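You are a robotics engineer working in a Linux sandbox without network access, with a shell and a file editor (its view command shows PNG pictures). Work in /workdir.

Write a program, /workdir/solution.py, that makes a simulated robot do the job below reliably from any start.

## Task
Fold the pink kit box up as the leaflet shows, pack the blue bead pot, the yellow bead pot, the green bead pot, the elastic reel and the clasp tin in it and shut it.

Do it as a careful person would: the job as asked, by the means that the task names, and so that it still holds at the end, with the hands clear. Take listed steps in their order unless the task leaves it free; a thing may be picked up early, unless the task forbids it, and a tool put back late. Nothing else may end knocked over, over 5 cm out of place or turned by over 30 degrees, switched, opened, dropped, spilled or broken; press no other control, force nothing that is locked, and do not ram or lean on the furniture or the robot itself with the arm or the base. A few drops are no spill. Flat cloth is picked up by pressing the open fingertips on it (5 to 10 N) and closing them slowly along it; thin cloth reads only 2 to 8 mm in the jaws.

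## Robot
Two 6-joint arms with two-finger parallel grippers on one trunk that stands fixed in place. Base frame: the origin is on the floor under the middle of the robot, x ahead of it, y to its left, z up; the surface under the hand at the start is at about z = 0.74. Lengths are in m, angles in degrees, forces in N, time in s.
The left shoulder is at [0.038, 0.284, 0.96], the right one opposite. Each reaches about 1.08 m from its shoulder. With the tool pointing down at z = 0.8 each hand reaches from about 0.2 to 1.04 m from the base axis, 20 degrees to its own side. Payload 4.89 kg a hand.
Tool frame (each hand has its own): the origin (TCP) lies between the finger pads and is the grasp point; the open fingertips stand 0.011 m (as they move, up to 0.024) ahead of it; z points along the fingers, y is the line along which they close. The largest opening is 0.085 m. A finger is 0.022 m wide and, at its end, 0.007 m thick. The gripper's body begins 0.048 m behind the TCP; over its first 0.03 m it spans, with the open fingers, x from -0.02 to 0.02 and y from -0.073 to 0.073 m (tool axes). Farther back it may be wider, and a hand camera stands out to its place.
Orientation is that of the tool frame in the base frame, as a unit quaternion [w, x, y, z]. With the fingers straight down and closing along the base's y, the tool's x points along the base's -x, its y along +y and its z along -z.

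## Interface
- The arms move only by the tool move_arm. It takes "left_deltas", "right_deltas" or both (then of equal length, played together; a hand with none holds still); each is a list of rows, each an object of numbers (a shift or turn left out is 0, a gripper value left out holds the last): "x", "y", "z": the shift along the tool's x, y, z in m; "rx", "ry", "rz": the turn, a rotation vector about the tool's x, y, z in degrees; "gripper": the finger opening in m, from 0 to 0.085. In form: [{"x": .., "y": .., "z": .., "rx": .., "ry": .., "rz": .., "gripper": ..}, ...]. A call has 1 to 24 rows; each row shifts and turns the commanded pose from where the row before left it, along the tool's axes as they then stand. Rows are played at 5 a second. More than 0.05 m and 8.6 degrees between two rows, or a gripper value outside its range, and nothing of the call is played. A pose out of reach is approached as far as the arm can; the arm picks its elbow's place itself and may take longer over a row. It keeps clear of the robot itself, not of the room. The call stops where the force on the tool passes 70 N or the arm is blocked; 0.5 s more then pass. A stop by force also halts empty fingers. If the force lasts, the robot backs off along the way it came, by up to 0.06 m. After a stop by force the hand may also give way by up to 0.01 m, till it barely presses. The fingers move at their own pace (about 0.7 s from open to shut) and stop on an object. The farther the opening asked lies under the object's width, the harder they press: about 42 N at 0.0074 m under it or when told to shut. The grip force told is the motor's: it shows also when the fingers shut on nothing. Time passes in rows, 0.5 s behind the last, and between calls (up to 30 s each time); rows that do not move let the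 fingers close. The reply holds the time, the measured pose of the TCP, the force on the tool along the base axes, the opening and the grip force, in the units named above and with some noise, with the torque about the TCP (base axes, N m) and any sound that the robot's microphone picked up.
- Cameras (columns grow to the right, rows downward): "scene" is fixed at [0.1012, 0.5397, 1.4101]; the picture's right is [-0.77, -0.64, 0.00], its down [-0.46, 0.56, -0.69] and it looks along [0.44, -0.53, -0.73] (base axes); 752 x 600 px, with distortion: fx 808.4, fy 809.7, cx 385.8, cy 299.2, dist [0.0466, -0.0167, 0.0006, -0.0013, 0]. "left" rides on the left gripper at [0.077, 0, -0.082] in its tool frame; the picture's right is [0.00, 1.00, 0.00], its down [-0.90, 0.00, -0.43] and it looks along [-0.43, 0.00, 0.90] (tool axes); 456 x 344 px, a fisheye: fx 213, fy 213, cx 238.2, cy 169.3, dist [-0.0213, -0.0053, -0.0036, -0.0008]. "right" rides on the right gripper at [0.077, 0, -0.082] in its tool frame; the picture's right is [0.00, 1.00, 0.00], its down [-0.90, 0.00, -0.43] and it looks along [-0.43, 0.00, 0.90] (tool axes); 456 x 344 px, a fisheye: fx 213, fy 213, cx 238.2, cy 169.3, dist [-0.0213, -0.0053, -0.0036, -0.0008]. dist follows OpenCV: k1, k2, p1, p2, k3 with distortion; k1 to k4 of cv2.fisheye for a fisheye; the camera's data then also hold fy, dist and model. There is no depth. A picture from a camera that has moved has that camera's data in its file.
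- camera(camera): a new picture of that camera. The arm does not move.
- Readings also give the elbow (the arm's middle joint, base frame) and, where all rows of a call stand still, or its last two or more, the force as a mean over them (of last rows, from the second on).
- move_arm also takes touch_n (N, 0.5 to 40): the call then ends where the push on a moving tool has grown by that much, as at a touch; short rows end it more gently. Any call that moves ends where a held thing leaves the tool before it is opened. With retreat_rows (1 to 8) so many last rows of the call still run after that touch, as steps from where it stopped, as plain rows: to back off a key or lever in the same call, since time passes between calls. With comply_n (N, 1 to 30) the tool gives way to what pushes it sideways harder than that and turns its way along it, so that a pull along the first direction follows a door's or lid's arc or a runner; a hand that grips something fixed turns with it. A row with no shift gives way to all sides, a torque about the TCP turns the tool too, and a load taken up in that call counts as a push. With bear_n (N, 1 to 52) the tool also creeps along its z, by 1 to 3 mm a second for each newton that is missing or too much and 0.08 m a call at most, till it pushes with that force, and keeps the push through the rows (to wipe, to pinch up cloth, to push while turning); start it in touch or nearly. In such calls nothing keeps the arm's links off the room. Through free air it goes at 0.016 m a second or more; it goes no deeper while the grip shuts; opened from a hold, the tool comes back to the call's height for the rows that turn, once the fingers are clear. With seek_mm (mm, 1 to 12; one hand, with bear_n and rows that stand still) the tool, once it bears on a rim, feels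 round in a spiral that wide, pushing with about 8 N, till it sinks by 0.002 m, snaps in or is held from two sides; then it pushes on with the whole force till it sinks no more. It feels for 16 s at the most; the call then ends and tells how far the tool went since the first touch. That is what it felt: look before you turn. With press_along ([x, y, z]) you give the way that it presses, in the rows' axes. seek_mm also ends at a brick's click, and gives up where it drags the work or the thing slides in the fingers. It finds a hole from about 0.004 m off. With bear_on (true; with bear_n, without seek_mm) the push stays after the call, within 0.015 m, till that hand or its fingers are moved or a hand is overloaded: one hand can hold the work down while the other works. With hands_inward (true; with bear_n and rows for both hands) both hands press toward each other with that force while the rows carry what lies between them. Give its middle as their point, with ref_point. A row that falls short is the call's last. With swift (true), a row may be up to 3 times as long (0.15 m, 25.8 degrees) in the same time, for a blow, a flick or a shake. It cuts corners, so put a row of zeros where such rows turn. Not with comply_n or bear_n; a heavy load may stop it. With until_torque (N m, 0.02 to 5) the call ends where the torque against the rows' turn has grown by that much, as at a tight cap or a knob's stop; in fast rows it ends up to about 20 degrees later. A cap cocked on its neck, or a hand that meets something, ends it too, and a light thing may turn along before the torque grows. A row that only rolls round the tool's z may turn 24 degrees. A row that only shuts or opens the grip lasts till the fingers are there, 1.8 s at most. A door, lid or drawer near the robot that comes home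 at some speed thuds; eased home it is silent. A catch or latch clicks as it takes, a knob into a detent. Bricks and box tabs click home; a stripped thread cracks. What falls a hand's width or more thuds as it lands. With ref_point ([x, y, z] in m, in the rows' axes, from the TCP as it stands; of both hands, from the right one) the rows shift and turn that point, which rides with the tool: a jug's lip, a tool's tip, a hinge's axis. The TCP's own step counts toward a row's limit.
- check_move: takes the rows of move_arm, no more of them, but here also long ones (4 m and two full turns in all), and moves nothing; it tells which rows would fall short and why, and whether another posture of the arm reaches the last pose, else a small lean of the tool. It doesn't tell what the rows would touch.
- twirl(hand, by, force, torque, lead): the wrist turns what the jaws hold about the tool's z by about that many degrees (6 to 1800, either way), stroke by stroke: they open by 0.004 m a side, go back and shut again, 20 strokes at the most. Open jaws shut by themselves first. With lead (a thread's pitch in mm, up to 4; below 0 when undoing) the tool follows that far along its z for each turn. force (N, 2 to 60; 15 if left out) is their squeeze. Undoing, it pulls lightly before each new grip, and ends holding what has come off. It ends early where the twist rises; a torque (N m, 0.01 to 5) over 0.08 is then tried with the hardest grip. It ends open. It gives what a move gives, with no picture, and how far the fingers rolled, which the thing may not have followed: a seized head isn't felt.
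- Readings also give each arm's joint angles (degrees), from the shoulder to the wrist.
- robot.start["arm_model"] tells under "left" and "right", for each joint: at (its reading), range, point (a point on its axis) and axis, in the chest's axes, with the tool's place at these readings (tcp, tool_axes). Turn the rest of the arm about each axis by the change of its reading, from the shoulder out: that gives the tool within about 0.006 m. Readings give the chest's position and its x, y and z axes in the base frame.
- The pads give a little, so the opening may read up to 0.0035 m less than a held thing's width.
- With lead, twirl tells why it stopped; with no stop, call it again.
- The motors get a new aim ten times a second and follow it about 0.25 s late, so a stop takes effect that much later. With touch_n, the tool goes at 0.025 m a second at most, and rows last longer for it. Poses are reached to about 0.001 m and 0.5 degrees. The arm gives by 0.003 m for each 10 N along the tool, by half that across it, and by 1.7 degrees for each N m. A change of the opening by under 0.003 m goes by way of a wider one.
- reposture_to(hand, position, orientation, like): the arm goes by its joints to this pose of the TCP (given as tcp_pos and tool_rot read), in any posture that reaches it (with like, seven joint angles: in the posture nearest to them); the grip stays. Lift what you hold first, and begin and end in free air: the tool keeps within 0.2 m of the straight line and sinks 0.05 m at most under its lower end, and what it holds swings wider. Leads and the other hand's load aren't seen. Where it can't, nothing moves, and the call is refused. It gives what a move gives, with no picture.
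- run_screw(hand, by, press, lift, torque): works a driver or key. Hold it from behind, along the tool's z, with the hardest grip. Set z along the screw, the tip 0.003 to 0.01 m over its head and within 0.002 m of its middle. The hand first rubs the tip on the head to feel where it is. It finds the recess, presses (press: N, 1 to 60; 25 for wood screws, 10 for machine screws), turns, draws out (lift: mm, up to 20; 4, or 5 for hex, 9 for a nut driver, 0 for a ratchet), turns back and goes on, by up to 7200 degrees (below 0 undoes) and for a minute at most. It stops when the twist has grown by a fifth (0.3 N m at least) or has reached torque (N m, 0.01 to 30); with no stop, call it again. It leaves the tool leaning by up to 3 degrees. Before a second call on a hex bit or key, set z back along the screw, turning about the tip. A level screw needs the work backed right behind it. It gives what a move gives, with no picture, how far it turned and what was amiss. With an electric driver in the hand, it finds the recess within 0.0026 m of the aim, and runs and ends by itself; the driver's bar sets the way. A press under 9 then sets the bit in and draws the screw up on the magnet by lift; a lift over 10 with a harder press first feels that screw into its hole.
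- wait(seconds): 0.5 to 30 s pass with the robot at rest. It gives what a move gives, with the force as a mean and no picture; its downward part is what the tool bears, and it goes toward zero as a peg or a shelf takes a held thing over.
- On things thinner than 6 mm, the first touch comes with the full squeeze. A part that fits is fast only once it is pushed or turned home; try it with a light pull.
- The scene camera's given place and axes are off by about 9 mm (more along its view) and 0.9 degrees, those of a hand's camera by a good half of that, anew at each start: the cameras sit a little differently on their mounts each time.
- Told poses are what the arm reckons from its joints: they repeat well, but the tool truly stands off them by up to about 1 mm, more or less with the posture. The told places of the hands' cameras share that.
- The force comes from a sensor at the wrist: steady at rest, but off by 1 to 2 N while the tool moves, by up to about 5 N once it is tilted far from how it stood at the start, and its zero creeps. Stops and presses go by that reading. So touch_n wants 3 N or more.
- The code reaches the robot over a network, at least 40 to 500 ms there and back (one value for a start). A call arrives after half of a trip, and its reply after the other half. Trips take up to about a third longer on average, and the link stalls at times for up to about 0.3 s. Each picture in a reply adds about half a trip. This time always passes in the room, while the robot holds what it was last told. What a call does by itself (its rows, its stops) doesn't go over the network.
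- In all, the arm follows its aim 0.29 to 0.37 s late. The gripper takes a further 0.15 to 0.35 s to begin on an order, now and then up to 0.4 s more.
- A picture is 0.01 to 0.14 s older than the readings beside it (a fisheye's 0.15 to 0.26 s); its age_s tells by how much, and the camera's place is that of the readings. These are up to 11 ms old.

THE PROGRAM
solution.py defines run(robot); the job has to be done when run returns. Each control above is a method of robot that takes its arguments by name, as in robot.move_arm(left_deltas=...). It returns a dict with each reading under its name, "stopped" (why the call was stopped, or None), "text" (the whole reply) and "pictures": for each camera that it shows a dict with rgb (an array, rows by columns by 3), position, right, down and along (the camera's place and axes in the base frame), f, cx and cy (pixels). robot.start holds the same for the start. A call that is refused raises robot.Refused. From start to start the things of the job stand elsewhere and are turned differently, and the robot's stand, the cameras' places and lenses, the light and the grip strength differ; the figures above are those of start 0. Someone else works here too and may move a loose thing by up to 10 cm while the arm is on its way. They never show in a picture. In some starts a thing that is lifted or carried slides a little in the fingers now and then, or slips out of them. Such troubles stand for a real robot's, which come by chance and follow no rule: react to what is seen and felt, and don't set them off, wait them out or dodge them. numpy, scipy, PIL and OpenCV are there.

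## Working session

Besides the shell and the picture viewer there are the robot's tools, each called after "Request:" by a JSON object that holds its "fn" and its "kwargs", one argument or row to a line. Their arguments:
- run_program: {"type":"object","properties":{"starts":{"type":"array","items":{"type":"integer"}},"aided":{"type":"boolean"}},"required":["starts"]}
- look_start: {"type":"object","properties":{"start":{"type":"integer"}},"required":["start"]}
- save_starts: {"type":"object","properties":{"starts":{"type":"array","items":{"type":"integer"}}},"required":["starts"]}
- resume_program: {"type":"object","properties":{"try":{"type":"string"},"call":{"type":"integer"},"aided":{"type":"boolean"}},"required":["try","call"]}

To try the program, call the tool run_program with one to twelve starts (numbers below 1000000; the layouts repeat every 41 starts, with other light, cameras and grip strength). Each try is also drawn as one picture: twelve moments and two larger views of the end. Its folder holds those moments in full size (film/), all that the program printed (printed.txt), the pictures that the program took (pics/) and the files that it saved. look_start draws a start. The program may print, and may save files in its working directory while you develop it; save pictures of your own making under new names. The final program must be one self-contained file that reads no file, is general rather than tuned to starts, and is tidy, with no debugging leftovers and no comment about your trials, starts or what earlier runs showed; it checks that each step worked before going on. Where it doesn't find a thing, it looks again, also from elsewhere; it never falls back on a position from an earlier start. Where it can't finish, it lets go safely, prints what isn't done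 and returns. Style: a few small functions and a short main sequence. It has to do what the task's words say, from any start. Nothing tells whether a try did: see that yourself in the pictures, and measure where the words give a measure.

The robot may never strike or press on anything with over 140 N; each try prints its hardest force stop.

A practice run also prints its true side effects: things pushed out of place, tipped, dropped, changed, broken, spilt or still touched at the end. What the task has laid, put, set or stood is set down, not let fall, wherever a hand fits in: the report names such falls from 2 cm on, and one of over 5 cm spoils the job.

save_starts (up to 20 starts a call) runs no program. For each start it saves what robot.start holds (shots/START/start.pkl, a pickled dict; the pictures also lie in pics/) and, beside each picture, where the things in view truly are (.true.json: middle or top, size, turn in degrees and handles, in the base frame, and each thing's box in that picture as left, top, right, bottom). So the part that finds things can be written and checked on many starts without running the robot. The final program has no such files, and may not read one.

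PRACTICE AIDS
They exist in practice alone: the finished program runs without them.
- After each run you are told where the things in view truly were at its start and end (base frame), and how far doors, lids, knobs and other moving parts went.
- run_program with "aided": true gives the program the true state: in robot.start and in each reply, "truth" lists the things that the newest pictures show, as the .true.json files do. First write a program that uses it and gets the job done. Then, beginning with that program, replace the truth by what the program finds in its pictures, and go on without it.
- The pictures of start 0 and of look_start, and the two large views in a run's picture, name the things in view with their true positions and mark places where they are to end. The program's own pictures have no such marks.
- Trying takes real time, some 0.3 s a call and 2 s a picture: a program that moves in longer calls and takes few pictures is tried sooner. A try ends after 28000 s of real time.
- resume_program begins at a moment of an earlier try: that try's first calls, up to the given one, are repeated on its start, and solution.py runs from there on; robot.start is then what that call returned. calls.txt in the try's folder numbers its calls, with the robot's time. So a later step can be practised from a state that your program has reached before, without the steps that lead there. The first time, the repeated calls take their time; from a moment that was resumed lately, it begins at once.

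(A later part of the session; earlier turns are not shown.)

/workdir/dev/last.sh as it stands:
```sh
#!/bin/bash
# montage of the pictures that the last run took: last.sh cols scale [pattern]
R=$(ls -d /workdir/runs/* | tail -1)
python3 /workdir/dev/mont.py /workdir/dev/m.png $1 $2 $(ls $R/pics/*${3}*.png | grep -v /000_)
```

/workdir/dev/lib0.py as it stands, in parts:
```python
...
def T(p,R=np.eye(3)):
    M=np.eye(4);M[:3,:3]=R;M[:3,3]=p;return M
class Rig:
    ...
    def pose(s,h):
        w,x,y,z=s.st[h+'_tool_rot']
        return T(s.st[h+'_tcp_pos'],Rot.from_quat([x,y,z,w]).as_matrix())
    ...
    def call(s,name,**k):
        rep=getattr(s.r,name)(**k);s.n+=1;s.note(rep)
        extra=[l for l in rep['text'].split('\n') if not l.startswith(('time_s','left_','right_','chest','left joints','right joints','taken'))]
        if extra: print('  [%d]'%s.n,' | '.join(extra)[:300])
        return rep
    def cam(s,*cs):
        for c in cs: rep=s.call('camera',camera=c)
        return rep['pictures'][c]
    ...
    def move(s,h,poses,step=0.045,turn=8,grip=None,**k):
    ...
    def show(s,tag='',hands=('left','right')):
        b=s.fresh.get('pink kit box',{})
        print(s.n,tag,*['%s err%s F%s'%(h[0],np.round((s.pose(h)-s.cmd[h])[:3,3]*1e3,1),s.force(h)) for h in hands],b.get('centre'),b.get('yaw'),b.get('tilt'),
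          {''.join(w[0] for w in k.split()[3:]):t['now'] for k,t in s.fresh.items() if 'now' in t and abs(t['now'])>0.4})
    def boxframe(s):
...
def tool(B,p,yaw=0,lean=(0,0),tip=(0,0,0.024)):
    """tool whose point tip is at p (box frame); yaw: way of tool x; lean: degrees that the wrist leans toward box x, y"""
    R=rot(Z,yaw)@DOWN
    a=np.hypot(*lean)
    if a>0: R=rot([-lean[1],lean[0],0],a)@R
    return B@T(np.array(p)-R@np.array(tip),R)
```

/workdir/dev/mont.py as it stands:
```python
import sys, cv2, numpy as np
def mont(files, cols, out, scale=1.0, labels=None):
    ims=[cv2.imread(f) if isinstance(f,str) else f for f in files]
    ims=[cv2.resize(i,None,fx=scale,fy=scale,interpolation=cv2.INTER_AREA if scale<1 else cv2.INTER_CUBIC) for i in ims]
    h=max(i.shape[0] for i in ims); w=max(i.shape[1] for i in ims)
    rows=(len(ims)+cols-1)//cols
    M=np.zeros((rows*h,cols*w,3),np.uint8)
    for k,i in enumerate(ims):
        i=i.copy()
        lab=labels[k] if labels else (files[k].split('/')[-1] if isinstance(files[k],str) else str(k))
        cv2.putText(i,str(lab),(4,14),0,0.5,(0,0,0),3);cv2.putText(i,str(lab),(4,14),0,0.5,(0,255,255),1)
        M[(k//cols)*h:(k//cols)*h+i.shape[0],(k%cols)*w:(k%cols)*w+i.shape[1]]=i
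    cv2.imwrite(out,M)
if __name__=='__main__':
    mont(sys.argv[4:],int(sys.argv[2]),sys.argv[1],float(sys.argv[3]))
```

Request:
{"fn": "run_program", "kwargs": {
  "starts": [32],
  "aided": true
}}

```text
start 32: the program ran to its end; ended at 66 s after 28 calls; force stops 0; side effects: kit box is still touched; picture: runs/008_start32/film.png
truly, at the start (base frame, m): pink kit box middle [0.425, 0.013, 0.741], turned -179.0 degrees; bead pot middle [0.56, 0.255, 0.748], turned 164.0 degrees; pink kit box inside top [0.425, 0.011, 0.743], turned -179.0 degrees; bead pot middle [0.601, 0.151, 0.748], turned -125.0 degrees; bead pot middle [0.597, 0.046, 0.748], turned 159.0 degrees; elastic reel middle [0.632, -0.039, 0.748], turned -80.0 degrees; clasp tin middle [0.632, -0.172, 0.748], turned 91.0 degrees; leaflet middle [0.784, 0.071, 0.873], turned -89.0 degrees; pink kit box left lid wing middle [0.519, -0.197, 0.741], turned to 0.0 degrees (shut 90.0, open 0.0); pink kit box left back ear middle [0.528, -0.092, 0.741], turned to 0.0 degrees (shut 90.0, open 0.0); pink kit box left front ear middle [0.525, 0.122, 0.741], turned to -0.0 degrees (shut 90.0, open 0.0); pink kit box lid middle [0.427, -0.195, 0.741], turned to -0.0 degrees (shut 90.0, open 0.0); pink kit box left side middle [0.527, 0.014, 0.741], turned to -0.0 degrees (shut 90.0, open 0.0); pink kit box back wall middle [0.426, -0.094, 0.741], turned to -0.0 degrees (shut 90.0, open 0.0); orange t-shirt middle [0.487, 0.474, 0.77], its own corners (two of the hem, then the upper outer ends) [[0.505, 0.467, 0.745], [0.471, 0.525, 0.745], [0.449, 0.561, 0.749], [0.553, 0.401, 0.745]], the middle of its top edge [0.487, 0.589, 0.745], 24% lying open; pink kit box lid flap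 middle [0.429, -0.292, 0.741], turned to -0.0 degrees (shut 90.0, open 0.0)
truly, at the end (base frame, m): pink kit box middle [0.425, 0.013, 0.741], turned -179.0 degrees; bead pot middle [0.56, 0.255, 0.748], turned 164.0 degrees; pink kit box inside top [0.425, 0.011, 0.743], turned -179.0 degrees; bead pot middle [0.601, 0.151, 0.748], turned -125.0 degrees; bead pot middle [0.597, 0.046, 0.748], turned 159.0 degrees; elastic reel middle [0.632, -0.039, 0.748], turned -80.0 degrees; clasp tin middle [0.632, -0.172, 0.748], turned 91.0 degrees; pink kit box back wall middle [0.426, -0.094, 0.741], turned to 0.1 degrees (shut 90.0, open 0.0); pink kit box right side middle [0.324, 0.012, 0.742], turned to 0.1 degrees (shut 90.0, open 0.0); pink kit box right front ear middle [0.322, 0.119, 0.742], turned to -0.0 degrees (shut 90.0, open 0.0); pink kit box left back ear middle [0.528, -0.092, 0.742], turned to 0.1 degrees (shut 90.0, open 0.0); pink kit box left side middle [0.527, 0.014, 0.742], turned to 0.1 degrees (shut 90.0, open 0.0); pink kit box front wall middle [0.424, 0.12, 0.742], turned to -0.0 degrees (shut 90.0, open 0.0); pink kit box right back ear middle [0.325, -0.094, 0.742], turned to 0.1 degrees (shut 90.0, open 0.0); pink kit box wall top middle [0.424, 0.148, 0.742], turned to -0.0 degrees (shut 90.0, open 0.0); pink kit box lid middle [0.428, -0.195, 0.742], turned to -0.1 degrees (shut 90.0, open 0.0)
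truly, parts that move: pink kit box left lid wing turns from 90 (shut) to 0 (open) degrees: 0 at the start, 0 to 0 on the way, 0 at the end; pink kit box left back ear turns from 90 (shut) to 0 (open) degrees: 0 at the start, 0 to 0.1 on the way, 0.1 at the end; pink kit box left front ear turns from 90 (shut) to 0 (open) degrees: -0 at the start, -0 to -0 on the way, -0 at the end; pink kit box lid turns from 90 (shut) to 0 (open) degrees: -0 at the start, -0.1 to -0 on the way, -0.1 at the end; pink kit box left side turns from 90 (shut) to 0 (open) degrees: -0 at the start, -0 to 0.1 on the way, 0.1 at the end; pink kit box back wall turns from 90 (shut) to 0 (open) degrees: -0 at the start, -0 to 0.1 on the way, 0.1 at the end; pink kit box lid flap turns from 90 (shut) to 0 (open) degrees: -0 at the start, -0 to -0 on the way, -0 at the end; pink kit box right back ear turns from 90 (shut) to 0 (open) degrees: 0 at the start, 0 to 0.1 on the way, 0.1 at the end
  [2] stopped in row 6 (right hand): the force on the tool changed by as much as was asked; the commanded pose now lies on the row's line, as far along as the tool got
4  l err[ 0.1 -0.2 -0.3] F[-0.4  0.7  0.3] r err[0.7 0.4 7.1] F[ 0.1  1.2 20.6] [0.425, 0.013, 0.741] -179.0 0 {}
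6 0.127 l err[ 0.2  0.3 -0.4] F[-0.3  0.1 -0.1] [0.425, 0.013, 0.741] -179.0 0 {}
7 0.125 l err[-0.5 -0.4  0.2] F[-2.   0.3  1.7] [0.425, 0.013, 0.741] -179.0 0 {}
8 0.124 l err[-0.8 -0.2  0.9] F[-2.9 -0.5  3. ] [0.425, 0.013, 0.741] -179.0 0 {}
9 2 l err[-0.1 -0.1 -0.2] F[-1.6  0.3  1.2] [0.425, 0.013, 0.741] -179.0 0 {}
10 4 l err[-0.5  0.  -0.8] F[-1.3  0.  -0.7] [0.425, 0.013, 0.741] -179.0 0 {}
11 6 l err[ 0.1 -0.3 -0.4] F[-1.2  0.7 -0.1] [0.425, 0.013, 0.741] -179.0 0 {}
12 8 l err[ 0.1  0.7 -0.9] F[-1.2  1.  -0.7] [0.425, 0.013, 0.741] -179.0 0 {}
13 12 l err[ 0.2  0.4 -0.9] F[ 0.   0.5 -1.1] [0.425, 0.013, 0.741] -179.0 0 {}
14 20 l err[ 0.3 -0.2 -0.3] F[-0.2  0.4 -0.5] [0.425, 0.013, 0.741] -179.0 0 {}
16 30 l err[ 0.6  0.7 -0.3] F[-1.1  0.7 -1.3] [0.425, 0.013, 0.741] -179.0 0 {}
17 40 l err[ 0.1  0.2 -0.8] F[-0.9  0.4 -0.8] [0.425, 0.013, 0.741] -179.0 0 {}
18 50 l err[-0.1  0.2 -0.5] F[-0.9  0.8 -1.3] [0.425, 0.013, 0.741] -179.0 0 {}
19 60 l err[ 0.   0.2 -0.1] F[-0.5 -0.3 -1.1] [0.425, 0.013, 0.741] -179.0 0 {}
20 0.09 l err[ 0.1  0.6 -0.3] F[-1.1  0.3  0. ] [0.425, 0.013, 0.741] -179.0 0 {}
21 0.08 l err[-0.5 -0.   0.6] F[-0.9  0.4 -1. ] [0.425, 0.013, 0.741] -179.0 0 {}
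22 0.075 l err[-0.  -0.5  0.5] F[-1.   0.5 -0.6] [0.425, 0.013, 0.741] -179.0 0 {}
23 0.07 l err[-0.2  0.3  0.9] F[-0.5  0.6 -0.8] [0.425, 0.013, 0.741] -179.0 0 {}
25 free [0.425, 0.013, 0.741] -179.0 0 {}
26  [0.425, 0.013, 0.741] -179.0 0 {}
27  [0.425, 0.013, 0.741] -179.0 0 {}
```

```bash
cd /workdir; cat > dev/e.py <<'E'
def run(robot):
    g=Rig(robot);B=g.boxframe()
    import io,contextlib
    g.move('right',tool(B,[0,.3,.25]))
    out=[]
    for grip,yaw,tip,leans in ((0,0,(0,.006,.0235),(0,5,10,20,30,45,55)),(0,90,(-.011,0,.0235),(0,5,10,20,30,45,55)),(.085,0,(0,.049,.011),(0,3,10,20,30)),(.06,0,(0,.036,.018),(0,)),(.04,0,(0,.026,.021),(0,)),(.02,0,(0,.016,.023),(0,))):
        res=[]
        for a in leans:
            f=lambda z:tool(B,[0,-0.02,z],yaw=yaw,lean=(0,-a),tip=tip)
            with contextlib.redirect_stdout(io.StringIO()):
                g.move('left',[f(.03),f(.008)],grip=grip)
                g.move('left',f(-.006),step=.001,touch_n=3)
                g.move('left',T([0,0,-.0007])@g.cmd['left'])
            P=g.pose('left');res.append((a,round((P[2,3]-.7426)*1e3,2),round(((P@np.r_[tip,1])[2]-.7426)*1e3,2)))
            g.move('left',f(.03))
        print(grip,yaw,[tuple(map(float,r)) for r in res])
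    g.move('left',tool(B,[0,-.02,.15],yaw=90),grip=0.012)
    L=g.cmd['left'];c=(L@[0,0,.018,1])[:3]
    R=tool(B,[0,0,0],yaw=-90,lean=(0,90))[:3,:3]
    P=T(c-R@np.array([.077,0,-.082+.06]),R)
    g.move('right',[T(B[:3,1]*.1)@P,P],grip=0.085)
    g.call('wait',seconds=.5);g.cam('right')
    g.move('left',tool(B,[0,-.02,.15],yaw=0),grip=0.012)
    g.call('wait',seconds=.5);g.cam('right')
E
sed -i 's/\[0,-.02,.15\],yaw=90/[0,-.02,.17],yaw=-90/; s/\[0,-.02,.15\],yaw=0/[0,-.02,.17],yaw=0/' dev/e.py
cat dev/lib0.py dev/e.py > solution.py
```

```text
(no output)
```

Request:
{"fn": "run_program", "kwargs": {
  "starts": [32],
  "aided": true
}}

```text
start 32: the program ran to its end; ended at 149 s after 96 calls; force stops 0; side effects: none; picture: runs/009_start32/film.png
truly, at the start (base frame, m): pink kit box middle [0.425, 0.013, 0.741], turned -179.0 degrees; bead pot middle [0.56, 0.255, 0.748], turned 164.0 degrees; pink kit box inside top [0.425, 0.011, 0.743], turned -179.0 degrees; bead pot middle [0.601, 0.151, 0.748], turned -125.0 degrees; bead pot middle [0.597, 0.046, 0.748], turned 159.0 degrees; elastic reel middle [0.632, -0.039, 0.748], turned -80.0 degrees; clasp tin middle [0.632, -0.172, 0.748], turned 91.0 degrees; leaflet middle [0.784, 0.071, 0.873], turned -89.0 degrees; pink kit box left lid wing middle [0.519, -0.197, 0.741], turned to 0.0 degrees (shut 90.0, open 0.0); pink kit box left back ear middle [0.528, -0.092, 0.741], turned to 0.0 degrees (shut 90.0, open 0.0); pink kit box left front ear middle [0.525, 0.122, 0.741], turned to -0.0 degrees (shut 90.0, open 0.0); pink kit box lid middle [0.427, -0.195, 0.741], turned to -0.0 degrees (shut 90.0, open 0.0); pink kit box left side middle [0.527, 0.014, 0.741], turned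 to -0.0 degrees (shut 90.0, open 0.0); pink kit box back wall middle [0.426, -0.094, 0.741], turned to -0.0 degrees (shut 90.0, open 0.0); orange t-shirt middle [0.487, 0.474, 0.77], its own corners (two of the hem, then the upper outer ends) [[0.505, 0.467, 0.745], [0.471, 0.525, 0.745], [0.449, 0.561, 0.749], [0.553, 0.401, 0.745]], the middle of its top edge [0.487, 0.589, 0.745], 24% lying open; pink kit box lid flap middle [0.429, -0.292, 0.741], turned to -0.0 degrees (shut 90.0, open 0.0)
truly, at the end (base frame, m): pink kit box middle [0.425, 0.013, 0.741], turned -179.0 degrees; bead pot middle [0.56, 0.255, 0.748], turned 164.0 degrees; pink kit box inside top [0.425, 0.012, 0.743], turned -179.0 degrees; bead pot middle [0.601, 0.151, 0.748], turned -125.0 degrees; bead pot middle [0.597, 0.046, 0.748], turned 159.0 degrees; elastic reel middle [0.632, -0.039, 0.748], turned -80.0 degrees; clasp tin middle [0.632, -0.172, 0.748], turned 91.0 degrees; pink kit box front wall middle [0.424, 0.12, 0.742], turned to 0.0 degrees (shut 90.0, open 0.0); pink kit box wall top middle [0.423, 0.148, 0.742], turned to -0.0 degrees (shut 90.0, open 0.0); pink kit box left side middle [0.527, 0.014, 0.742], turned to 0.0 degrees (shut 90.0, open 0.0); pink kit box right side middle [0.323, 0.012, 0.742], turned to 0.0 degrees (shut 90.0, open 0.0); pink kit box left front ear middle [0.525, 0.122, 0.742], turned to 0.0 degrees (shut 90.0, open 0.0); pink kit box right front ear middle [0.322, 0.119, 0.742], turned to -0.0 degrees (shut 90.0, open 0.0); pink kit box inner wall middle [0.423, 0.176, 0.742], turned to -0.0 degrees (shut 90.0, open 0.0); pink kit box back wall middle [0.426, -0.094, 0.742], turned to 0.0 degrees (shut 90.0, open 0.0); pink kit box left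 back ear middle [0.528, -0.092, 0.742], turned to 0.0 degrees (shut 90.0, open 0.0)
truly, parts that move: pink kit box left lid wing turns from 90 (shut) to 0 (open) degrees: 0 at the start, 0 to 0 on the way, 0 at the end; pink kit box left back ear turns from 90 (shut) to 0 (open) degrees: 0 at the start, 0 to 0 on the way, 0 at the end; pink kit box left front ear turns from 90 (shut) to 0 (open) degrees: -0 at the start, -0 to -0 on the way, 0 at the end; pink kit box lid turns from 90 (shut) to 0 (open) degrees: -0 at the start, -0 to -0 on the way, -0 at the end; pink kit box left side turns from 90 (shut) to 0 (open) degrees: -0 at the start, -0 to -0 on the way, 0 at the end; pink kit box back wall turns from 90 (shut) to 0 (open) degrees: -0 at the start, -0 to -0 on the way, 0 at the end; pink kit box lid flap turns from 90 (shut) to 0 (open) degrees: -0 at the start, -0 to -0 on the way, -0 at the end; pink kit box right lid wing turns from 90 (shut) to 0 (open) degrees: 0 at the start, 0 to 0 on the way, 0 at the end
0 0 [(0.0, 23.4, -0.09), (5.0, 23.5, -0.44), (10.0, 23.8, -0.39), (20.0, 23.3, -0.83), (30.0, 22.2, -1.14), (45.0, 19.8, -1.08), (55.0, 18.7, 0.29)]
0 90 [(0.0, 23.6, 0.1), (5.0, 24.3, -0.06), (10.0, 25.1, 0.01), (20.0, 25.7, -0.14), (30.0, 25.7, -0.15), (45.0, 24.2, -0.18), (55.0, 22.1, -0.35)]
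0.085 0 [(0.0, 10.4, -0.6), (3.0, 12.7, -0.83), (10.0, 18.1, -0.95), (20.0, 25.7, -1.42), (30.0, 32.2, -1.84)]
0.06 0 [(0.0, 18.5, 0.43)]
0.04 0 [(0.0, 21.9, 1.0)]
0.02 0 [(0.0, 23.7, 0.67)]
```

```bash
cd /workdir; dev/last.sh 2 2
```

```text
(no output)
```

View /workdir/dev/m.png

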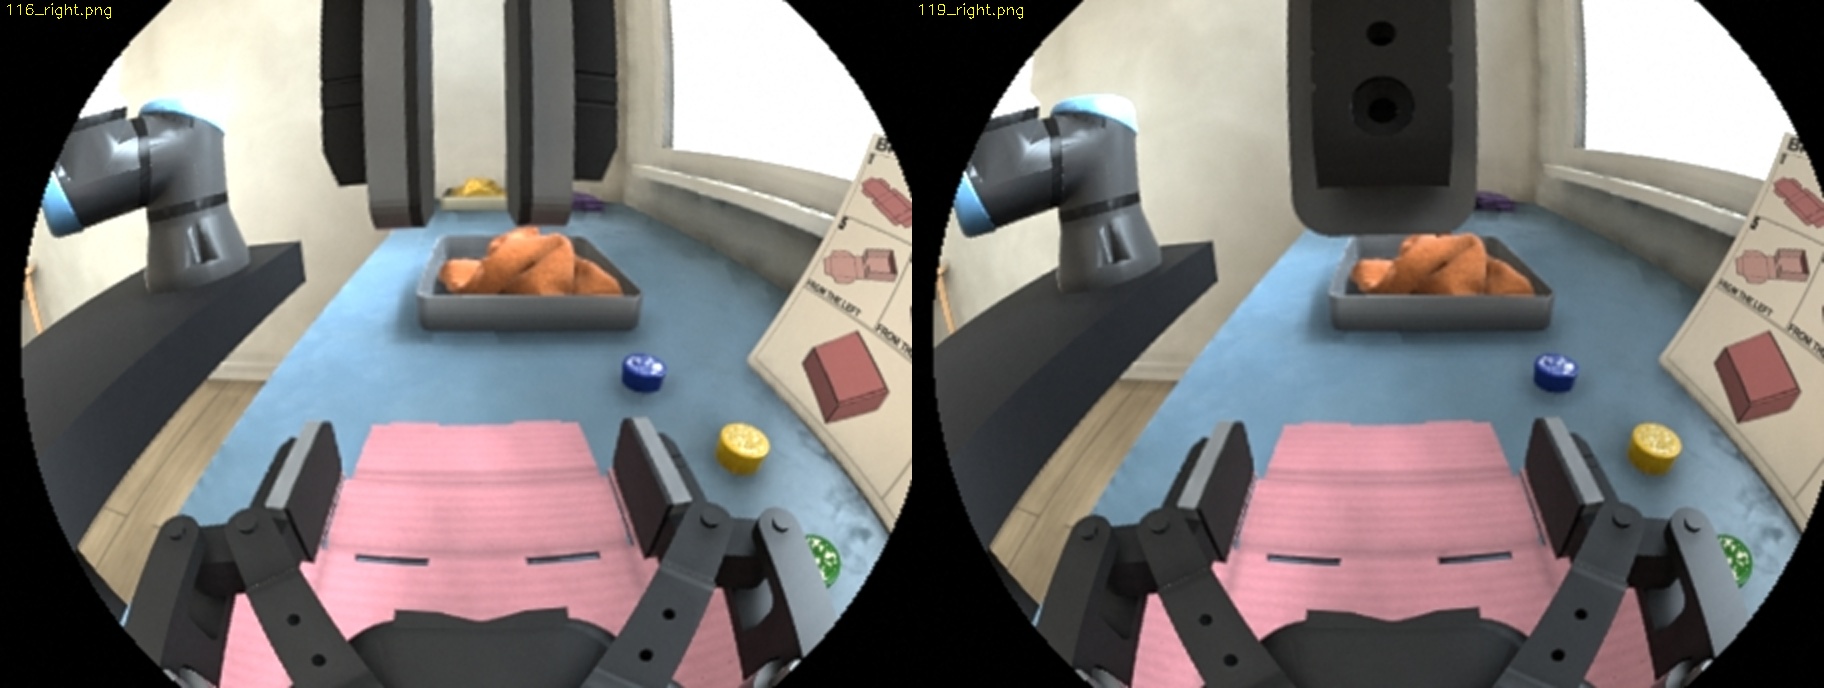

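```bash
cd /workdir
cat > dev/e.py <<'E'
def run(robot):
    g=Rig(robot);B=g.boxframe()
    h=lambda z:tool(B,[-0.02,0.065,z],yaw=-90,lean=(0,40),tip=(-.011,0,.019))
    g.move('right',[h(.2),h(.012)],grip=0.06)
    g.move('right',h(-.007),step=0.004)
    f=lambda x,z:tool(B,[x,-0.04,z],yaw=0,tip=(-.011,0,.0235))
    g.move('left',[f(.135,.2),f(.135,.02),f(.135,.0)],grip=0.0);g.show()
    g.cam('left')
    for x in (.127,.125,.124):
        g.move('left',f(x,.0),step=.002);g.show(x,['left'])
    r=.124-.0765
    for a in (2,4,6,8,12,20,30,40,50,60):
        g.move('left',f(.0765+r*np.cos(np.radians(a)),.0+r*np.sin(np.radians(min(a,40)))),step=.002);g.show(a,['left'])
        if a==20:g.cam('right')
    for x in (.09,.08,.075,.07):
        g.move('left',f(x,.032),step=.002);g.show(x,['left'])
    g.cam('right')
    g.move('left',f(.135,.032),step=.005);g.show('free',[])
    g.call('wait',seconds=5);g.show('',[])
    g.call('wait',seconds=20);g.show('',[])
    g.cam('right')
E
cat dev/lib0.py dev/e.py > solution.py
```

```text
(no output)
```

Request:
{"fn": "run_program", "kwargs": {
  "starts": [32],
  "aided": true
}}

```text
start 32: the program ran to its end; ended at 65 s after 27 calls; force stops 0; side effects: kit box is still touched; picture: runs/010_start32/film.png
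truly, at the start (base frame, m): pink kit box middle [0.425, 0.013, 0.741], turned -179.0 degrees; bead pot middle [0.56, 0.255, 0.748], turned 164.0 degrees; pink kit box inside top [0.425, 0.011, 0.743], turned -179.0 degrees; bead pot middle [0.601, 0.151, 0.748], turned -125.0 degrees; bead pot middle [0.597, 0.046, 0.748], turned 159.0 degrees; elastic reel middle [0.632, -0.039, 0.748], turned -80.0 degrees; clasp tin middle [0.632, -0.172, 0.748], turned 91.0 degrees; leaflet middle [0.784, 0.071, 0.873], turned -89.0 degrees; pink kit box left lid wing middle [0.519, -0.197, 0.741], turned to 0.0 degrees (shut 90.0, open 0.0); pink kit box left back ear middle [0.528, -0.092, 0.741], turned to 0.0 degrees (shut 90.0, open 0.0); pink kit box left front ear middle [0.525, 0.122, 0.741], turned to -0.0 degrees (shut 90.0, open 0.0); pink kit box lid middle [0.427, -0.195, 0.741], turned to -0.0 degrees (shut 90.0, open 0.0); pink kit box left side middle [0.527, 0.014, 0.741], turned to -0.0 degrees (shut 90.0, open 0.0); pink kit box back wall middle [0.426, -0.094, 0.741], turned to -0.0 degrees (shut 90.0, open 0.0); orange t-shirt middle [0.487, 0.474, 0.77], its own corners (two of the hem, then the upper outer ends) [[0.505, 0.467, 0.745], [0.471, 0.525, 0.745], [0.449, 0.561, 0.749], [0.553, 0.401, 0.745]], the middle of its top edge [0.487, 0.589, 0.745], 24% lying open; pink kit box lid flap middle [0.429, -0.292, 0.741], turned to -0.0 degrees (shut 90.0, open 0.0)
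truly, at the end (base frame, m): pink kit box middle [0.426, 0.013, 0.741], turned -180.0 degrees; bead pot middle [0.56, 0.255, 0.748], turned 164.0 degrees; pink kit box inside top [0.426, 0.011, 0.743], turned -180.0 degrees; bead pot middle [0.601, 0.151, 0.748], turned -125.0 degrees; bead pot middle [0.597, 0.046, 0.748], turned 159.0 degrees; elastic reel middle [0.632, -0.039, 0.748], turned -80.0 degrees; clasp tin middle [0.632, -0.172, 0.748], turned 91.0 degrees; pink kit box back wall middle [0.427, -0.094, 0.741], turned to 0.2 degrees (shut 90.0, open 0.0); pink kit box right side middle [0.324, 0.012, 0.742], turned to 0.8 degrees (shut 90.0, open 0.0); pink kit box left back ear middle [0.528, -0.092, 0.742], turned to 0.1 degrees (shut 90.0, open 0.0); pink kit box right front ear middle [0.324, 0.12, 0.742], turned to -0.0 degrees (shut 90.0, open 0.0); pink kit box left side middle [0.528, 0.014, 0.742], turned to 0.1 degrees (shut 90.0, open 0.0); pink kit box right back ear middle [0.325, -0.094, 0.742], turned to 0.1 degrees (shut 90.0, open 0.0); pink kit box lid middle [0.428, -0.195, 0.742], turned to -0.1 degrees (shut 90.0, open 0.0); pink kit box left lid wing middle [0.519, -0.198, 0.742], turned to 0.0 degrees (shut 90.0, open 0.0); pink kit box front wall middle [0.425, 0.12, 0.742], turned to -0.0 degrees (shut 90.0, open 0.0)
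truly, parts that move: pink kit box left lid wing turns from 90 (shut) to 0 (open) degrees: 0 at the start, 0 to 0 on the way, 0 at the end; pink kit box left back ear turns from 90 (shut) to 0 (open) degrees: 0 at the start, 0 to 0.1 on the way, 0.1 at the end; pink kit box left front ear turns from 90 (shut) to 0 (open) degrees: -0 at the start, -0 to -0 on the way, -0 at the end; pink kit box lid turns from 90 (shut) to 0 (open) degrees: -0 at the start, -0.1 to -0 on the way, -0.1 at the end; pink kit box left side turns from 90 (shut) to 0 (open) degrees: -0 at the start, -0 to 0.1 on the way, 0.1 at the end; pink kit box back wall turns from 90 (shut) to 0 (open) degrees: -0 at the start, -0 to 0.2 on the way, 0.2 at the end; pink kit box lid flap turns from 90 (shut) to 0 (open) degrees: -0 at the start, -0 to -0 on the way, -0 at the end; pink kit box right back ear turns from 90 (shut) to 0 (open) degrees: 0 at the start, 0 to 0.1 on the way, 0.1 at the end
3  l err[-0.2 -0.1 -0.3] F[-0.4  0.2  0.2] r err[ 0.7 -0.7  8.7] F[-0.6 -0.1 25.9] [0.425, 0.013, 0.741] -179.0 0 {}
5 0.127 l err[-1.   0.2 -0.2] F[-2.5  0.5  3.7] [0.425, 0.013, 0.741] -179.0 0 {}
6 0.125 l err[-1.3 -0.  -0.1] F[-4.8  0.8  4.4] [0.425, 0.013, 0.741] -179.0 0 {}
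7 0.124 l err[-1.9  0.2 -0.1] F[-5.2 -1.4  1.4] [0.425, 0.013, 0.741] -179.0 0 {}
8 2 l err[-1.8  0.3 -1.5] F[-4.4  0.9 -0.2] [0.425, 0.013, 0.741] -179.0 0 {'rs': 0.5}
9 4 l err[-1.9  0.3 -1.3] F[-4.6  0.6 -0.7] [0.426, 0.013, 0.741] -179.0 0 {'rs': 2.4}
10 6 l err[-1.9  0.4 -1.4] F[-4.4  1.1 -1.9] [0.426, 0.013, 0.741] -180.0 0 {'rs': 4.1}
11 8 l err[-1.7  0.1 -1.9] F[-3.9  1.1 -2.1] [0.426, 0.013, 0.741] -180.0 0 {'rs': 5.3}
12 12 l err[-0.7 -0.2 -0.9] F[-0.9  0.2 -0.7] [0.426, 0.013, 0.741] -180.0 0 {'rs': 0.8}
13 20 l err[-0.2 -0.2 -0.1] F[-0.5 -0.4 -1. ] [0.426, 0.013, 0.741] -180.0 0 {'rs': 0.8}
15 30 l err[-0.  -0.4 -1. ] F[-0.2  0.5 -0.8] [0.426, 0.013, 0.741] -180.0 0 {'rs': 0.8}
16 40 l err[-0.4  0.2  0.3] F[-1.   0.  -0.8] [0.426, 0.013, 0.741] -180.0 0 {'rs': 0.8}
17 50 l err[-0.4  0.4  0.3] F[-0.8  0.  -0.2] [0.426, 0.013, 0.741] -180.0 0 {'rs': 0.8}
18 60 l err[ 0.1 -0.2 -0.1] F[-0.7  0.1 -0.5] [0.426, 0.013, 0.741] -180.0 0 {'rs': 0.8}
19 0.09 l err[-0.3  0.2 -0.2] F[-0.5 -0.5 -0.2] [0.426, 0.013, 0.741] -180.0 0 {'rs': 0.8}
20 0.08 l err[-0.1 -0.1 -0.4] F[-0.6  0.6  0. ] [0.426, 0.013, 0.741] -180.0 0 {'rs': 0.8}
21 0.075 l err[ 0.2  0.4 -0.2] F[-0.4 -0.2 -1. ] [0.426, 0.013, 0.741] -180.0 0 {'rs': 0.8}
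22 0.07 l err[-0.  -0.2 -0.8] F[-0.9  0.6 -0.7] [0.426, 0.013, 0.741] -180.0 0 {'rs': 0.8}
24 free [0.426, 0.013, 0.741] -180.0 0 {'rs': 0.8}
25  [0.426, 0.013, 0.741] -180.0 0 {'rs': 0.8}
26  [0.426, 0.013, 0.741] -180.0 0 {'rs': 0.8}
```

```bash
cd /workdir; sed -i 's/for x in (.127,.125,.124):/for x in (.125,.119):/; s/r=.124-.0765/r=.119-.0765/; s/(2,4,6,8,12,20,30,40,50,60)/(5,10,15,20,30,40,50,60)/; s/h(-.007)/h(-.009)/' dev/e.py; cat dev/lib0.py dev/e.py > solution.py
```

```text
(no output)
```

Request:
{"fn": "run_program", "kwargs": {
  "starts": [32],
  "aided": true
}}

```text
start 32: the program ran to its end; ended at 62 s after 24 calls; force stops 0; side effects: kit box is still touched; picture: runs/011_start32/film.png
truly, at the start (base frame, m): pink kit box middle [0.425, 0.013, 0.741], turned -179.0 degrees; bead pot middle [0.56, 0.255, 0.748], turned 164.0 degrees; pink kit box inside top [0.425, 0.011, 0.743], turned -179.0 degrees; bead pot middle [0.601, 0.151, 0.748], turned -125.0 degrees; bead pot middle [0.597, 0.046, 0.748], turned 159.0 degrees; elastic reel middle [0.632, -0.039, 0.748], turned -80.0 degrees; clasp tin middle [0.632, -0.172, 0.748], turned 91.0 degrees; leaflet middle [0.784, 0.071, 0.873], turned -89.0 degrees; pink kit box left lid wing middle [0.519, -0.197, 0.741], turned to 0.0 degrees (shut 90.0, open 0.0); pink kit box left back ear middle [0.528, -0.092, 0.741], turned to 0.0 degrees (shut 90.0, open 0.0); pink kit box left front ear middle [0.525, 0.122, 0.741], turned to -0.0 degrees (shut 90.0, open 0.0); pink kit box lid middle [0.427, -0.195, 0.741], turned to -0.0 degrees (shut 90.0, open 0.0); pink kit box left side middle [0.527, 0.014, 0.741], turned to -0.0 degrees (shut 90.0, open 0.0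); pink kit box back wall middle [0.426, -0.094, 0.741], turned to -0.0 degrees (shut 90.0, open 0.0); orange t-shirt middle [0.487, 0.474, 0.77], its own corners (two of the hem, then the upper outer ends) [[0.505, 0.467, 0.745], [0.471, 0.525, 0.745], [0.449, 0.561, 0.749], [0.553, 0.401, 0.745]], the middle of its top edge [0.487, 0.589, 0.745], 24% lying open; pink kit box lid flap middle [0.429, -0.292, 0.741], turned to -0.0 degrees (shut 90.0, open 0.0)
truly, at the end (base frame, m): pink kit box middle [0.431, 0.012, 0.741], turned 179.0 degrees; bead pot middle [0.56, 0.255, 0.748], turned 164.0 degrees; pink kit box inside top [0.431, 0.011, 0.743], turned 179.0 degrees; bead pot middle [0.601, 0.151, 0.748], turned -125.0 degrees; bead pot middle [0.597, 0.046, 0.748], turned 159.0 degrees; elastic reel middle [0.632, -0.039, 0.748], turned -80.0 degrees; clasp tin middle [0.632, -0.172, 0.748], turned 91.0 degrees; pink kit box back wall middle [0.43, -0.094, 0.742], turned to 0.5 degrees (shut 90.0, open 0.0); pink kit box right side middle [0.33, 0.014, 0.745], turned to 9.0 degrees (shut 90.0, open 0.0); pink kit box left back ear middle [0.531, -0.095, 0.742], turned to 0.2 degrees (shut 90.0, open 0.0); pink kit box right front ear middle [0.331, 0.121, 0.745], turned to -0.0 degrees (shut 90.0, open 0.0); pink kit box left side middle [0.533, 0.011, 0.742], turned to 0.2 degrees (shut 90.0, open 0.0); pink kit box right back ear middle [0.329, -0.093, 0.745], turned to 0.1 degrees (shut 90.0, open 0.0); pink kit box lid middle [0.429, -0.196, 0.742], turned to -0.5 degrees (shut 90.0, open 0.0); pink kit box left lid wing middle [0.52, -0.2, 0.742], turned to -0.0 degrees (shut 90.0, open 0.0); pink kit box front wall middle [0.432, 0.119, 0.742], turned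 to 0.1 degrees (shut 90.0, open 0.0)
truly, parts that move: pink kit box left lid wing turns from 90 (shut) to 0 (open) degrees: 0 at the start, 0 to 0 on the way, -0 at the end; pink kit box left back ear turns from 90 (shut) to 0 (open) degrees: 0 at the start, 0 to 0.2 on the way, 0.2 at the end; pink kit box left front ear turns from 90 (shut) to 0 (open) degrees: -0 at the start, -0 to -0 on the way, -0 at the end; pink kit box lid turns from 90 (shut) to 0 (open) degrees: -0 at the start, -0.5 to -0 on the way, -0.5 at the end; pink kit box left side turns from 90 (shut) to 0 (open) degrees: -0 at the start, -0 to 0.2 on the way, 0.2 at the end; pink kit box back wall turns from 90 (shut) to 0 (open) degrees: -0 at the start, -0 to 0.5 on the way, 0.5 at the end; pink kit box lid flap turns from 90 (shut) to 0 (open) degrees: -0 at the start, -0 to -0 on the way, -0 at the end; pink kit box right back ear turns from 90 (shut) to 0 (open) degrees: 0 at the start, 0 to 0.2 on the way, 0.1 at the end
3  l err[-0.3  0.2 -0.4] F[-4.9  4.1 14.2] r err[ 0.6 -0.8 10.3] F[-2.8 -0.1 32.5] [0.425, 0.013, 0.741] -179.0 0 {}
5 0.125 l err[-1.5  0.4 -0.1] F[-4.2 -0.2  4.7] [0.425, 0.013, 0.741] -179.0 0 {}
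6 0.119 l err[-4.6  1.1  0. ] F[-14.3   2.7   6.3] [0.427, 0.013, 0.741] -180.0 0 {}
7 5 l err[-3.7  1.1 -2.1] F[-10.3   3.6  -0.8] [0.428, 0.013, 0.741] 180.0 0 {'rs': 1.9}
8 10 l err[-3.6  1.3 -2.1] F[-9.5  1.5 -2.1] [0.428, 0.013, 0.741] 180.0 0 {'rs': 6.2}
9 15 l err[-3.5  1.7 -2.5] F[-10.    2.5  -2.6] [0.429, 0.013, 0.741] 180.0 0 {'rs': 10.0}
10 20 l err[-3.5  1.2 -2.8] F[-9.6  2.5 -2.9] [0.429, 0.013, 0.741] 180.0 0 {'rs': 13.0}
12 30 l err[-3.5  1.1 -1.7] F[-10.2   2.4  -2.4] [0.43, 0.013, 0.741] 179.0 0 {'rs': 21.3}
13 40 l err[-3.9  1.1 -1.8] F[-12.4   2.2   1. ] [0.43, 0.013, 0.741] 179.0 0 {'rs': 29.2}
14 50 l err[-0.3 -0.3 -0.5] F[-0.9  1.  -0.5] [0.431, 0.012, 0.741] 179.0 0 {'bw': 0.5, 'rs': 9.0, 'l': -0.5}
15 60 l err[-0.1 -0.1 -0.1] F[-1.1  0.  -0.6] [0.431, 0.012, 0.741] 179.0 0 {'bw': 0.5, 'rs': 9.0, 'l': -0.5}
16 0.09 l err[ 0.4 -0.2 -0.4] F[-1.   0.5 -1.2] [0.431, 0.012, 0.741] 179.0 0 {'bw': 0.5, 'rs': 9.0, 'l': -0.5}
17 0.08 l err[ 0.3 -0.1 -0.6] F[-0.4 -0.1 -0.9] [0.431, 0.012, 0.741] 179.0 0 {'bw': 0.5, 'rs': 9.0, 'l': -0.5}
18 0.075 l err[-0.  -0.4 -0.1] F[-1.1  0.6 -0.1] [0.431, 0.012, 0.741] 179.0 0 {'bw': 0.5, 'rs': 9.0, 'l': -0.5}
19 0.07 l err[ 0.3  0.4 -0.1] F[-0.9  0.3 -0.9] [0.431, 0.012, 0.741] 179.0 0 {'bw': 0.5, 'rs': 9.0, 'l': -0.5}
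21 free [0.431, 0.012, 0.741] 179.0 0 {'bw': 0.5, 'rs': 9.0, 'l': -0.5}
22  [0.431, 0.012, 0.741] 179.0 0 {'bw': 0.5, 'rs': 9.0, 'l': -0.5}
23  [0.431, 0.012, 0.741] 179.0 0 {'bw': 0.5, 'rs': 9.0, 'l': -0.5}
```

```bash
cd /workdir; cat > dev/e.py <<'E'
def run(robot):
    g=Rig(robot);B=g.boxframe()
    h=lambda z:tool(B,[-0.03,0.065,z],yaw=-90,lean=(0,40),tip=(-.011,0,.019))
    g.move('right',[h(.2),h(.012)],grip=0.06)
    g.move('right',h(-.009),step=0.004)
    f=lambda x,z,l=0:tool(B,[x,-0.04,z],yaw=0,tip=(-.011,0,.0235),lean=(l,0))
    g.move('left',[f(.135,.2),f(.135,.02),f(.135,.003)],grip=0.0)
    r=.0505-.006
    g.move('left',[f(.132,.0005),f(.0765+r,.0005)]+[f(.0765+r*np.cos(a),.001+r*np.sin(a)) for a in np.radians(np.arange(5,56,5))],step=.005);g.show()
    g.cam('right')
    g.move('left',[f(.135,.04),f(.135,.004)],step=.02);g.show('free',[])
    g.move('left',[f(.122,.004),f(.115,.016),f(.105,.026),f(.1,.028)],step=.005);g.show('',['left'])
    for x in (.09,.0778,.07,.06,.05,.04):
        g.move('left',[f(x,.028)]*4,step=.01);g.show((x,g.st['left_mean force']),[])
        g.move('left',[f(.125,.028)]*4,step=.01);g.show(('free',g.st['left_mean force']),[])
    g.call('wait',seconds=5);g.show('',[])
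    g.call('wait',seconds=30);g.show('',[])
    g.move('left',[f(.04,.028)]*4,step=.01);g.show('again',[])
    g.call('wait',seconds=20);g.show(g.st['left_mean force'],[])
    g.move('left',[f(.125,.028)]*4,step=.01);g.show('free',[])
    g.cam('right')
E
cat dev/lib0.py dev/e.py > solution.py
```

```text
(no output)
```

Request:
{"fn": "run_program", "kwargs": {
  "starts": [32],
  "aided": true
}}

```text
start 32: the program ran to its end; ended at 115 s after 25 calls; force stops 0; side effects: kit box is still touched; picture: runs/012_start32/film.png
truly, at the start (base frame, m): pink kit box middle [0.425, 0.013, 0.741], turned -179.0 degrees; bead pot middle [0.56, 0.255, 0.748], turned 164.0 degrees; pink kit box inside top [0.425, 0.011, 0.743], turned -179.0 degrees; bead pot middle [0.601, 0.151, 0.748], turned -125.0 degrees; bead pot middle [0.597, 0.046, 0.748], turned 159.0 degrees; elastic reel middle [0.632, -0.039, 0.748], turned -80.0 degrees; clasp tin middle [0.632, -0.172, 0.748], turned 91.0 degrees; leaflet middle [0.784, 0.071, 0.873], turned -89.0 degrees; pink kit box left lid wing middle [0.519, -0.197, 0.741], turned to 0.0 degrees (shut 90.0, open 0.0); pink kit box left back ear middle [0.528, -0.092, 0.741], turned to 0.0 degrees (shut 90.0, open 0.0); pink kit box left front ear middle [0.525, 0.122, 0.741], turned to -0.0 degrees (shut 90.0, open 0.0); pink kit box lid middle [0.427, -0.195, 0.741], turned to -0.0 degrees (shut 90.0, open 0.0); pink kit box left side middle [0.527, 0.014, 0.741], turned to -0.0 degrees (shut 90.0, open 0.0); pink kit box back wall middle [0.426, -0.094, 0.741], turned to -0.0 degrees (shut 90.0, open 0.0); orange t-shirt middle [0.487, 0.474, 0.77], its own corners (two of the hem, then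 the upper outer ends) [[0.505, 0.467, 0.745], [0.471, 0.525, 0.745], [0.449, 0.561, 0.749], [0.553, 0.401, 0.745]], the middle of its top edge [0.487, 0.589, 0.745], 24% lying open; pink kit box lid flap middle [0.429, -0.292, 0.741], turned to -0.0 degrees (shut 90.0, open 0.0)
truly, at the end (base frame, m): pink kit box middle [0.428, 0.013, 0.741], turned -180.0 degrees; bead pot middle [0.56, 0.255, 0.748], turned 164.0 degrees; pink kit box inside top [0.428, 0.011, 0.743], turned -180.0 degrees; bead pot middle [0.601, 0.151, 0.748], turned -125.0 degrees; bead pot middle [0.597, 0.046, 0.748], turned 159.0 degrees; elastic reel middle [0.632, -0.039, 0.748], turned -80.0 degrees; clasp tin middle [0.632, -0.172, 0.748], turned 91.0 degrees; pink kit box back wall middle [0.428, -0.094, 0.742], turned to 0.4 degrees (shut 90.0, open 0.0); pink kit box right side middle [0.326, 0.013, 0.742], turned to 0.2 degrees (shut 90.0, open 0.0); pink kit box left back ear middle [0.53, -0.093, 0.742], turned to 0.2 degrees (shut 90.0, open 0.0); pink kit box right front ear middle [0.326, 0.12, 0.742], turned to -0.0 degrees (shut 90.0, open 0.0); pink kit box left side middle [0.529, 0.013, 0.742], turned to 0.2 degrees (shut 90.0, open 0.0); pink kit box right back ear middle [0.327, -0.093, 0.742], turned to 0.2 degrees (shut 90.0, open 0.0); pink kit box lid middle [0.428, -0.195, 0.742], turned to -0.4 degrees (shut 90.0, open 0.0); pink kit box left lid wing middle [0.52, -0.198, 0.742], turned to 0.0 degrees (shut 90.0, open 0.0); pink kit box front wall middle [0.428, 0.12, 0.742], turned to -0.0 degrees (shut 90.0, open 0.0)
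truly, parts that move: pink kit box left lid wing turns from 90 (shut) to 0 (open) degrees: 0 at the start, 0 to 0 on the way, 0 at the end; pink kit box left back ear turns from 90 (shut) to 0 (open) degrees: 0 at the start, 0 to 0.2 on the way, 0.2 at the end; pink kit box left front ear turns from 90 (shut) to 0 (open) degrees: -0 at the start, -0 to -0 on the way, -0 at the end; pink kit box lid turns from 90 (shut) to 0 (open) degrees: -0 at the start, -0.4 to -0 on the way, -0.4 at the end; pink kit box left side turns from 90 (shut) to 0 (open) degrees: -0 at the start, -0 to 0.2 on the way, 0.2 at the end; pink kit box back wall turns from 90 (shut) to 0 (open) degrees: -0 at the start, -0 to 0.4 on the way, 0.4 at the end; pink kit box lid flap turns from 90 (shut) to 0 (open) degrees: -0 at the start, -0 to -0 on the way, -0 at the end; pink kit box right back ear turns from 90 (shut) to 0 (open) degrees: 0 at the start, 0 to 0.2 on the way, 0.2 at the end
4  l err[-0.2  0.3 -0.7] F[-0.9  0.8 -0.2] r err[ 2.1 -1.  10.3] F[ 1.7 -0.4 31. ] [0.428, 0.013, 0.741] 180.0 0 {}
6 free [0.428, 0.013, 0.741] 180.0 0 {}
7  l err[-0.3 -0.3  0. ] F[-1.1  0.5 -0.8] [0.428, 0.013, 0.741] 180.0 0 {}
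8 (0.09, [0.1, 0.1, -0.85]) [0.428, 0.013, 0.741] 180.0 0 {}
9 ('free', [0.04, 0.11, -0.4]) [0.428, 0.013, 0.741] 180.0 0 {}
10 (0.0778, [-1.07, -0.65, -0.27]) [0.428, 0.013, 0.741] 180.0 0 {}
11 ('free', [-0.54, 0.76, -0.9]) [0.428, 0.013, 0.741] 180.0 0 {}
12 (0.07, [-0.5, -0.03, -0.36]) [0.428, 0.013, 0.741] 180.0 0 {}
13 ('free', [-0.23, 0.46, -0.45]) [0.428, 0.013, 0.741] 180.0 0 {}
14 (0.06, [-0.56, 0.6, -0.39]) [0.428, 0.013, 0.741] -180.0 0 {}
15 ('free', [-0.45, -0.35, -0.28]) [0.428, 0.013, 0.741] -180.0 0 {}
16 (0.05, [-0.43, -0.08, -0.82]) [0.428, 0.013, 0.741] -180.0 0 {}
17 ('free', [-0.16, 0.15, -0.28]) [0.428, 0.013, 0.741] -180.0 0 {}
18 (0.04, [-0.61, -0.34, -0.33]) [0.428, 0.013, 0.741] -180.0 0 {}
19 ('free', [-0.51, 0.29, -0.41]) [0.428, 0.013, 0.741] -180.0 0 {}
20  [0.428, 0.013, 0.741] -180.0 0 {}
21  [0.428, 0.013, 0.741] -180.0 0 {}
22 again [0.428, 0.013, 0.741] -180.0 0 {}
23 [-0.49, 0.32, -0.53] [0.428, 0.013, 0.741] -180.0 0 {}
24 free [0.428, 0.013, 0.741] -180.0 0 {}
```

```bash
cd /workdir; python3 - <<'E'
s=open('dev/e.py').read()
s=s.replace("[f(.132,.0005),f(.0765+r,.0005)]+[f(.0765+r*np.cos(a),.001+r*np.sin(a)) for a in np.radians(np.arange(5,56,5))],step=.005)","[f(.131,-.0008)]+[f(.0765+r,-.0008)]*3+[f(.0765+r*np.cos(a),.001+r*np.sin(a)) for a in np.radians(np.arange(3,52,3))],step=.0025)")
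open('dev/e.py','w').write(s)
E
cat dev/lib0.py dev/e.py > solution.py
```

```text
(no output)
```

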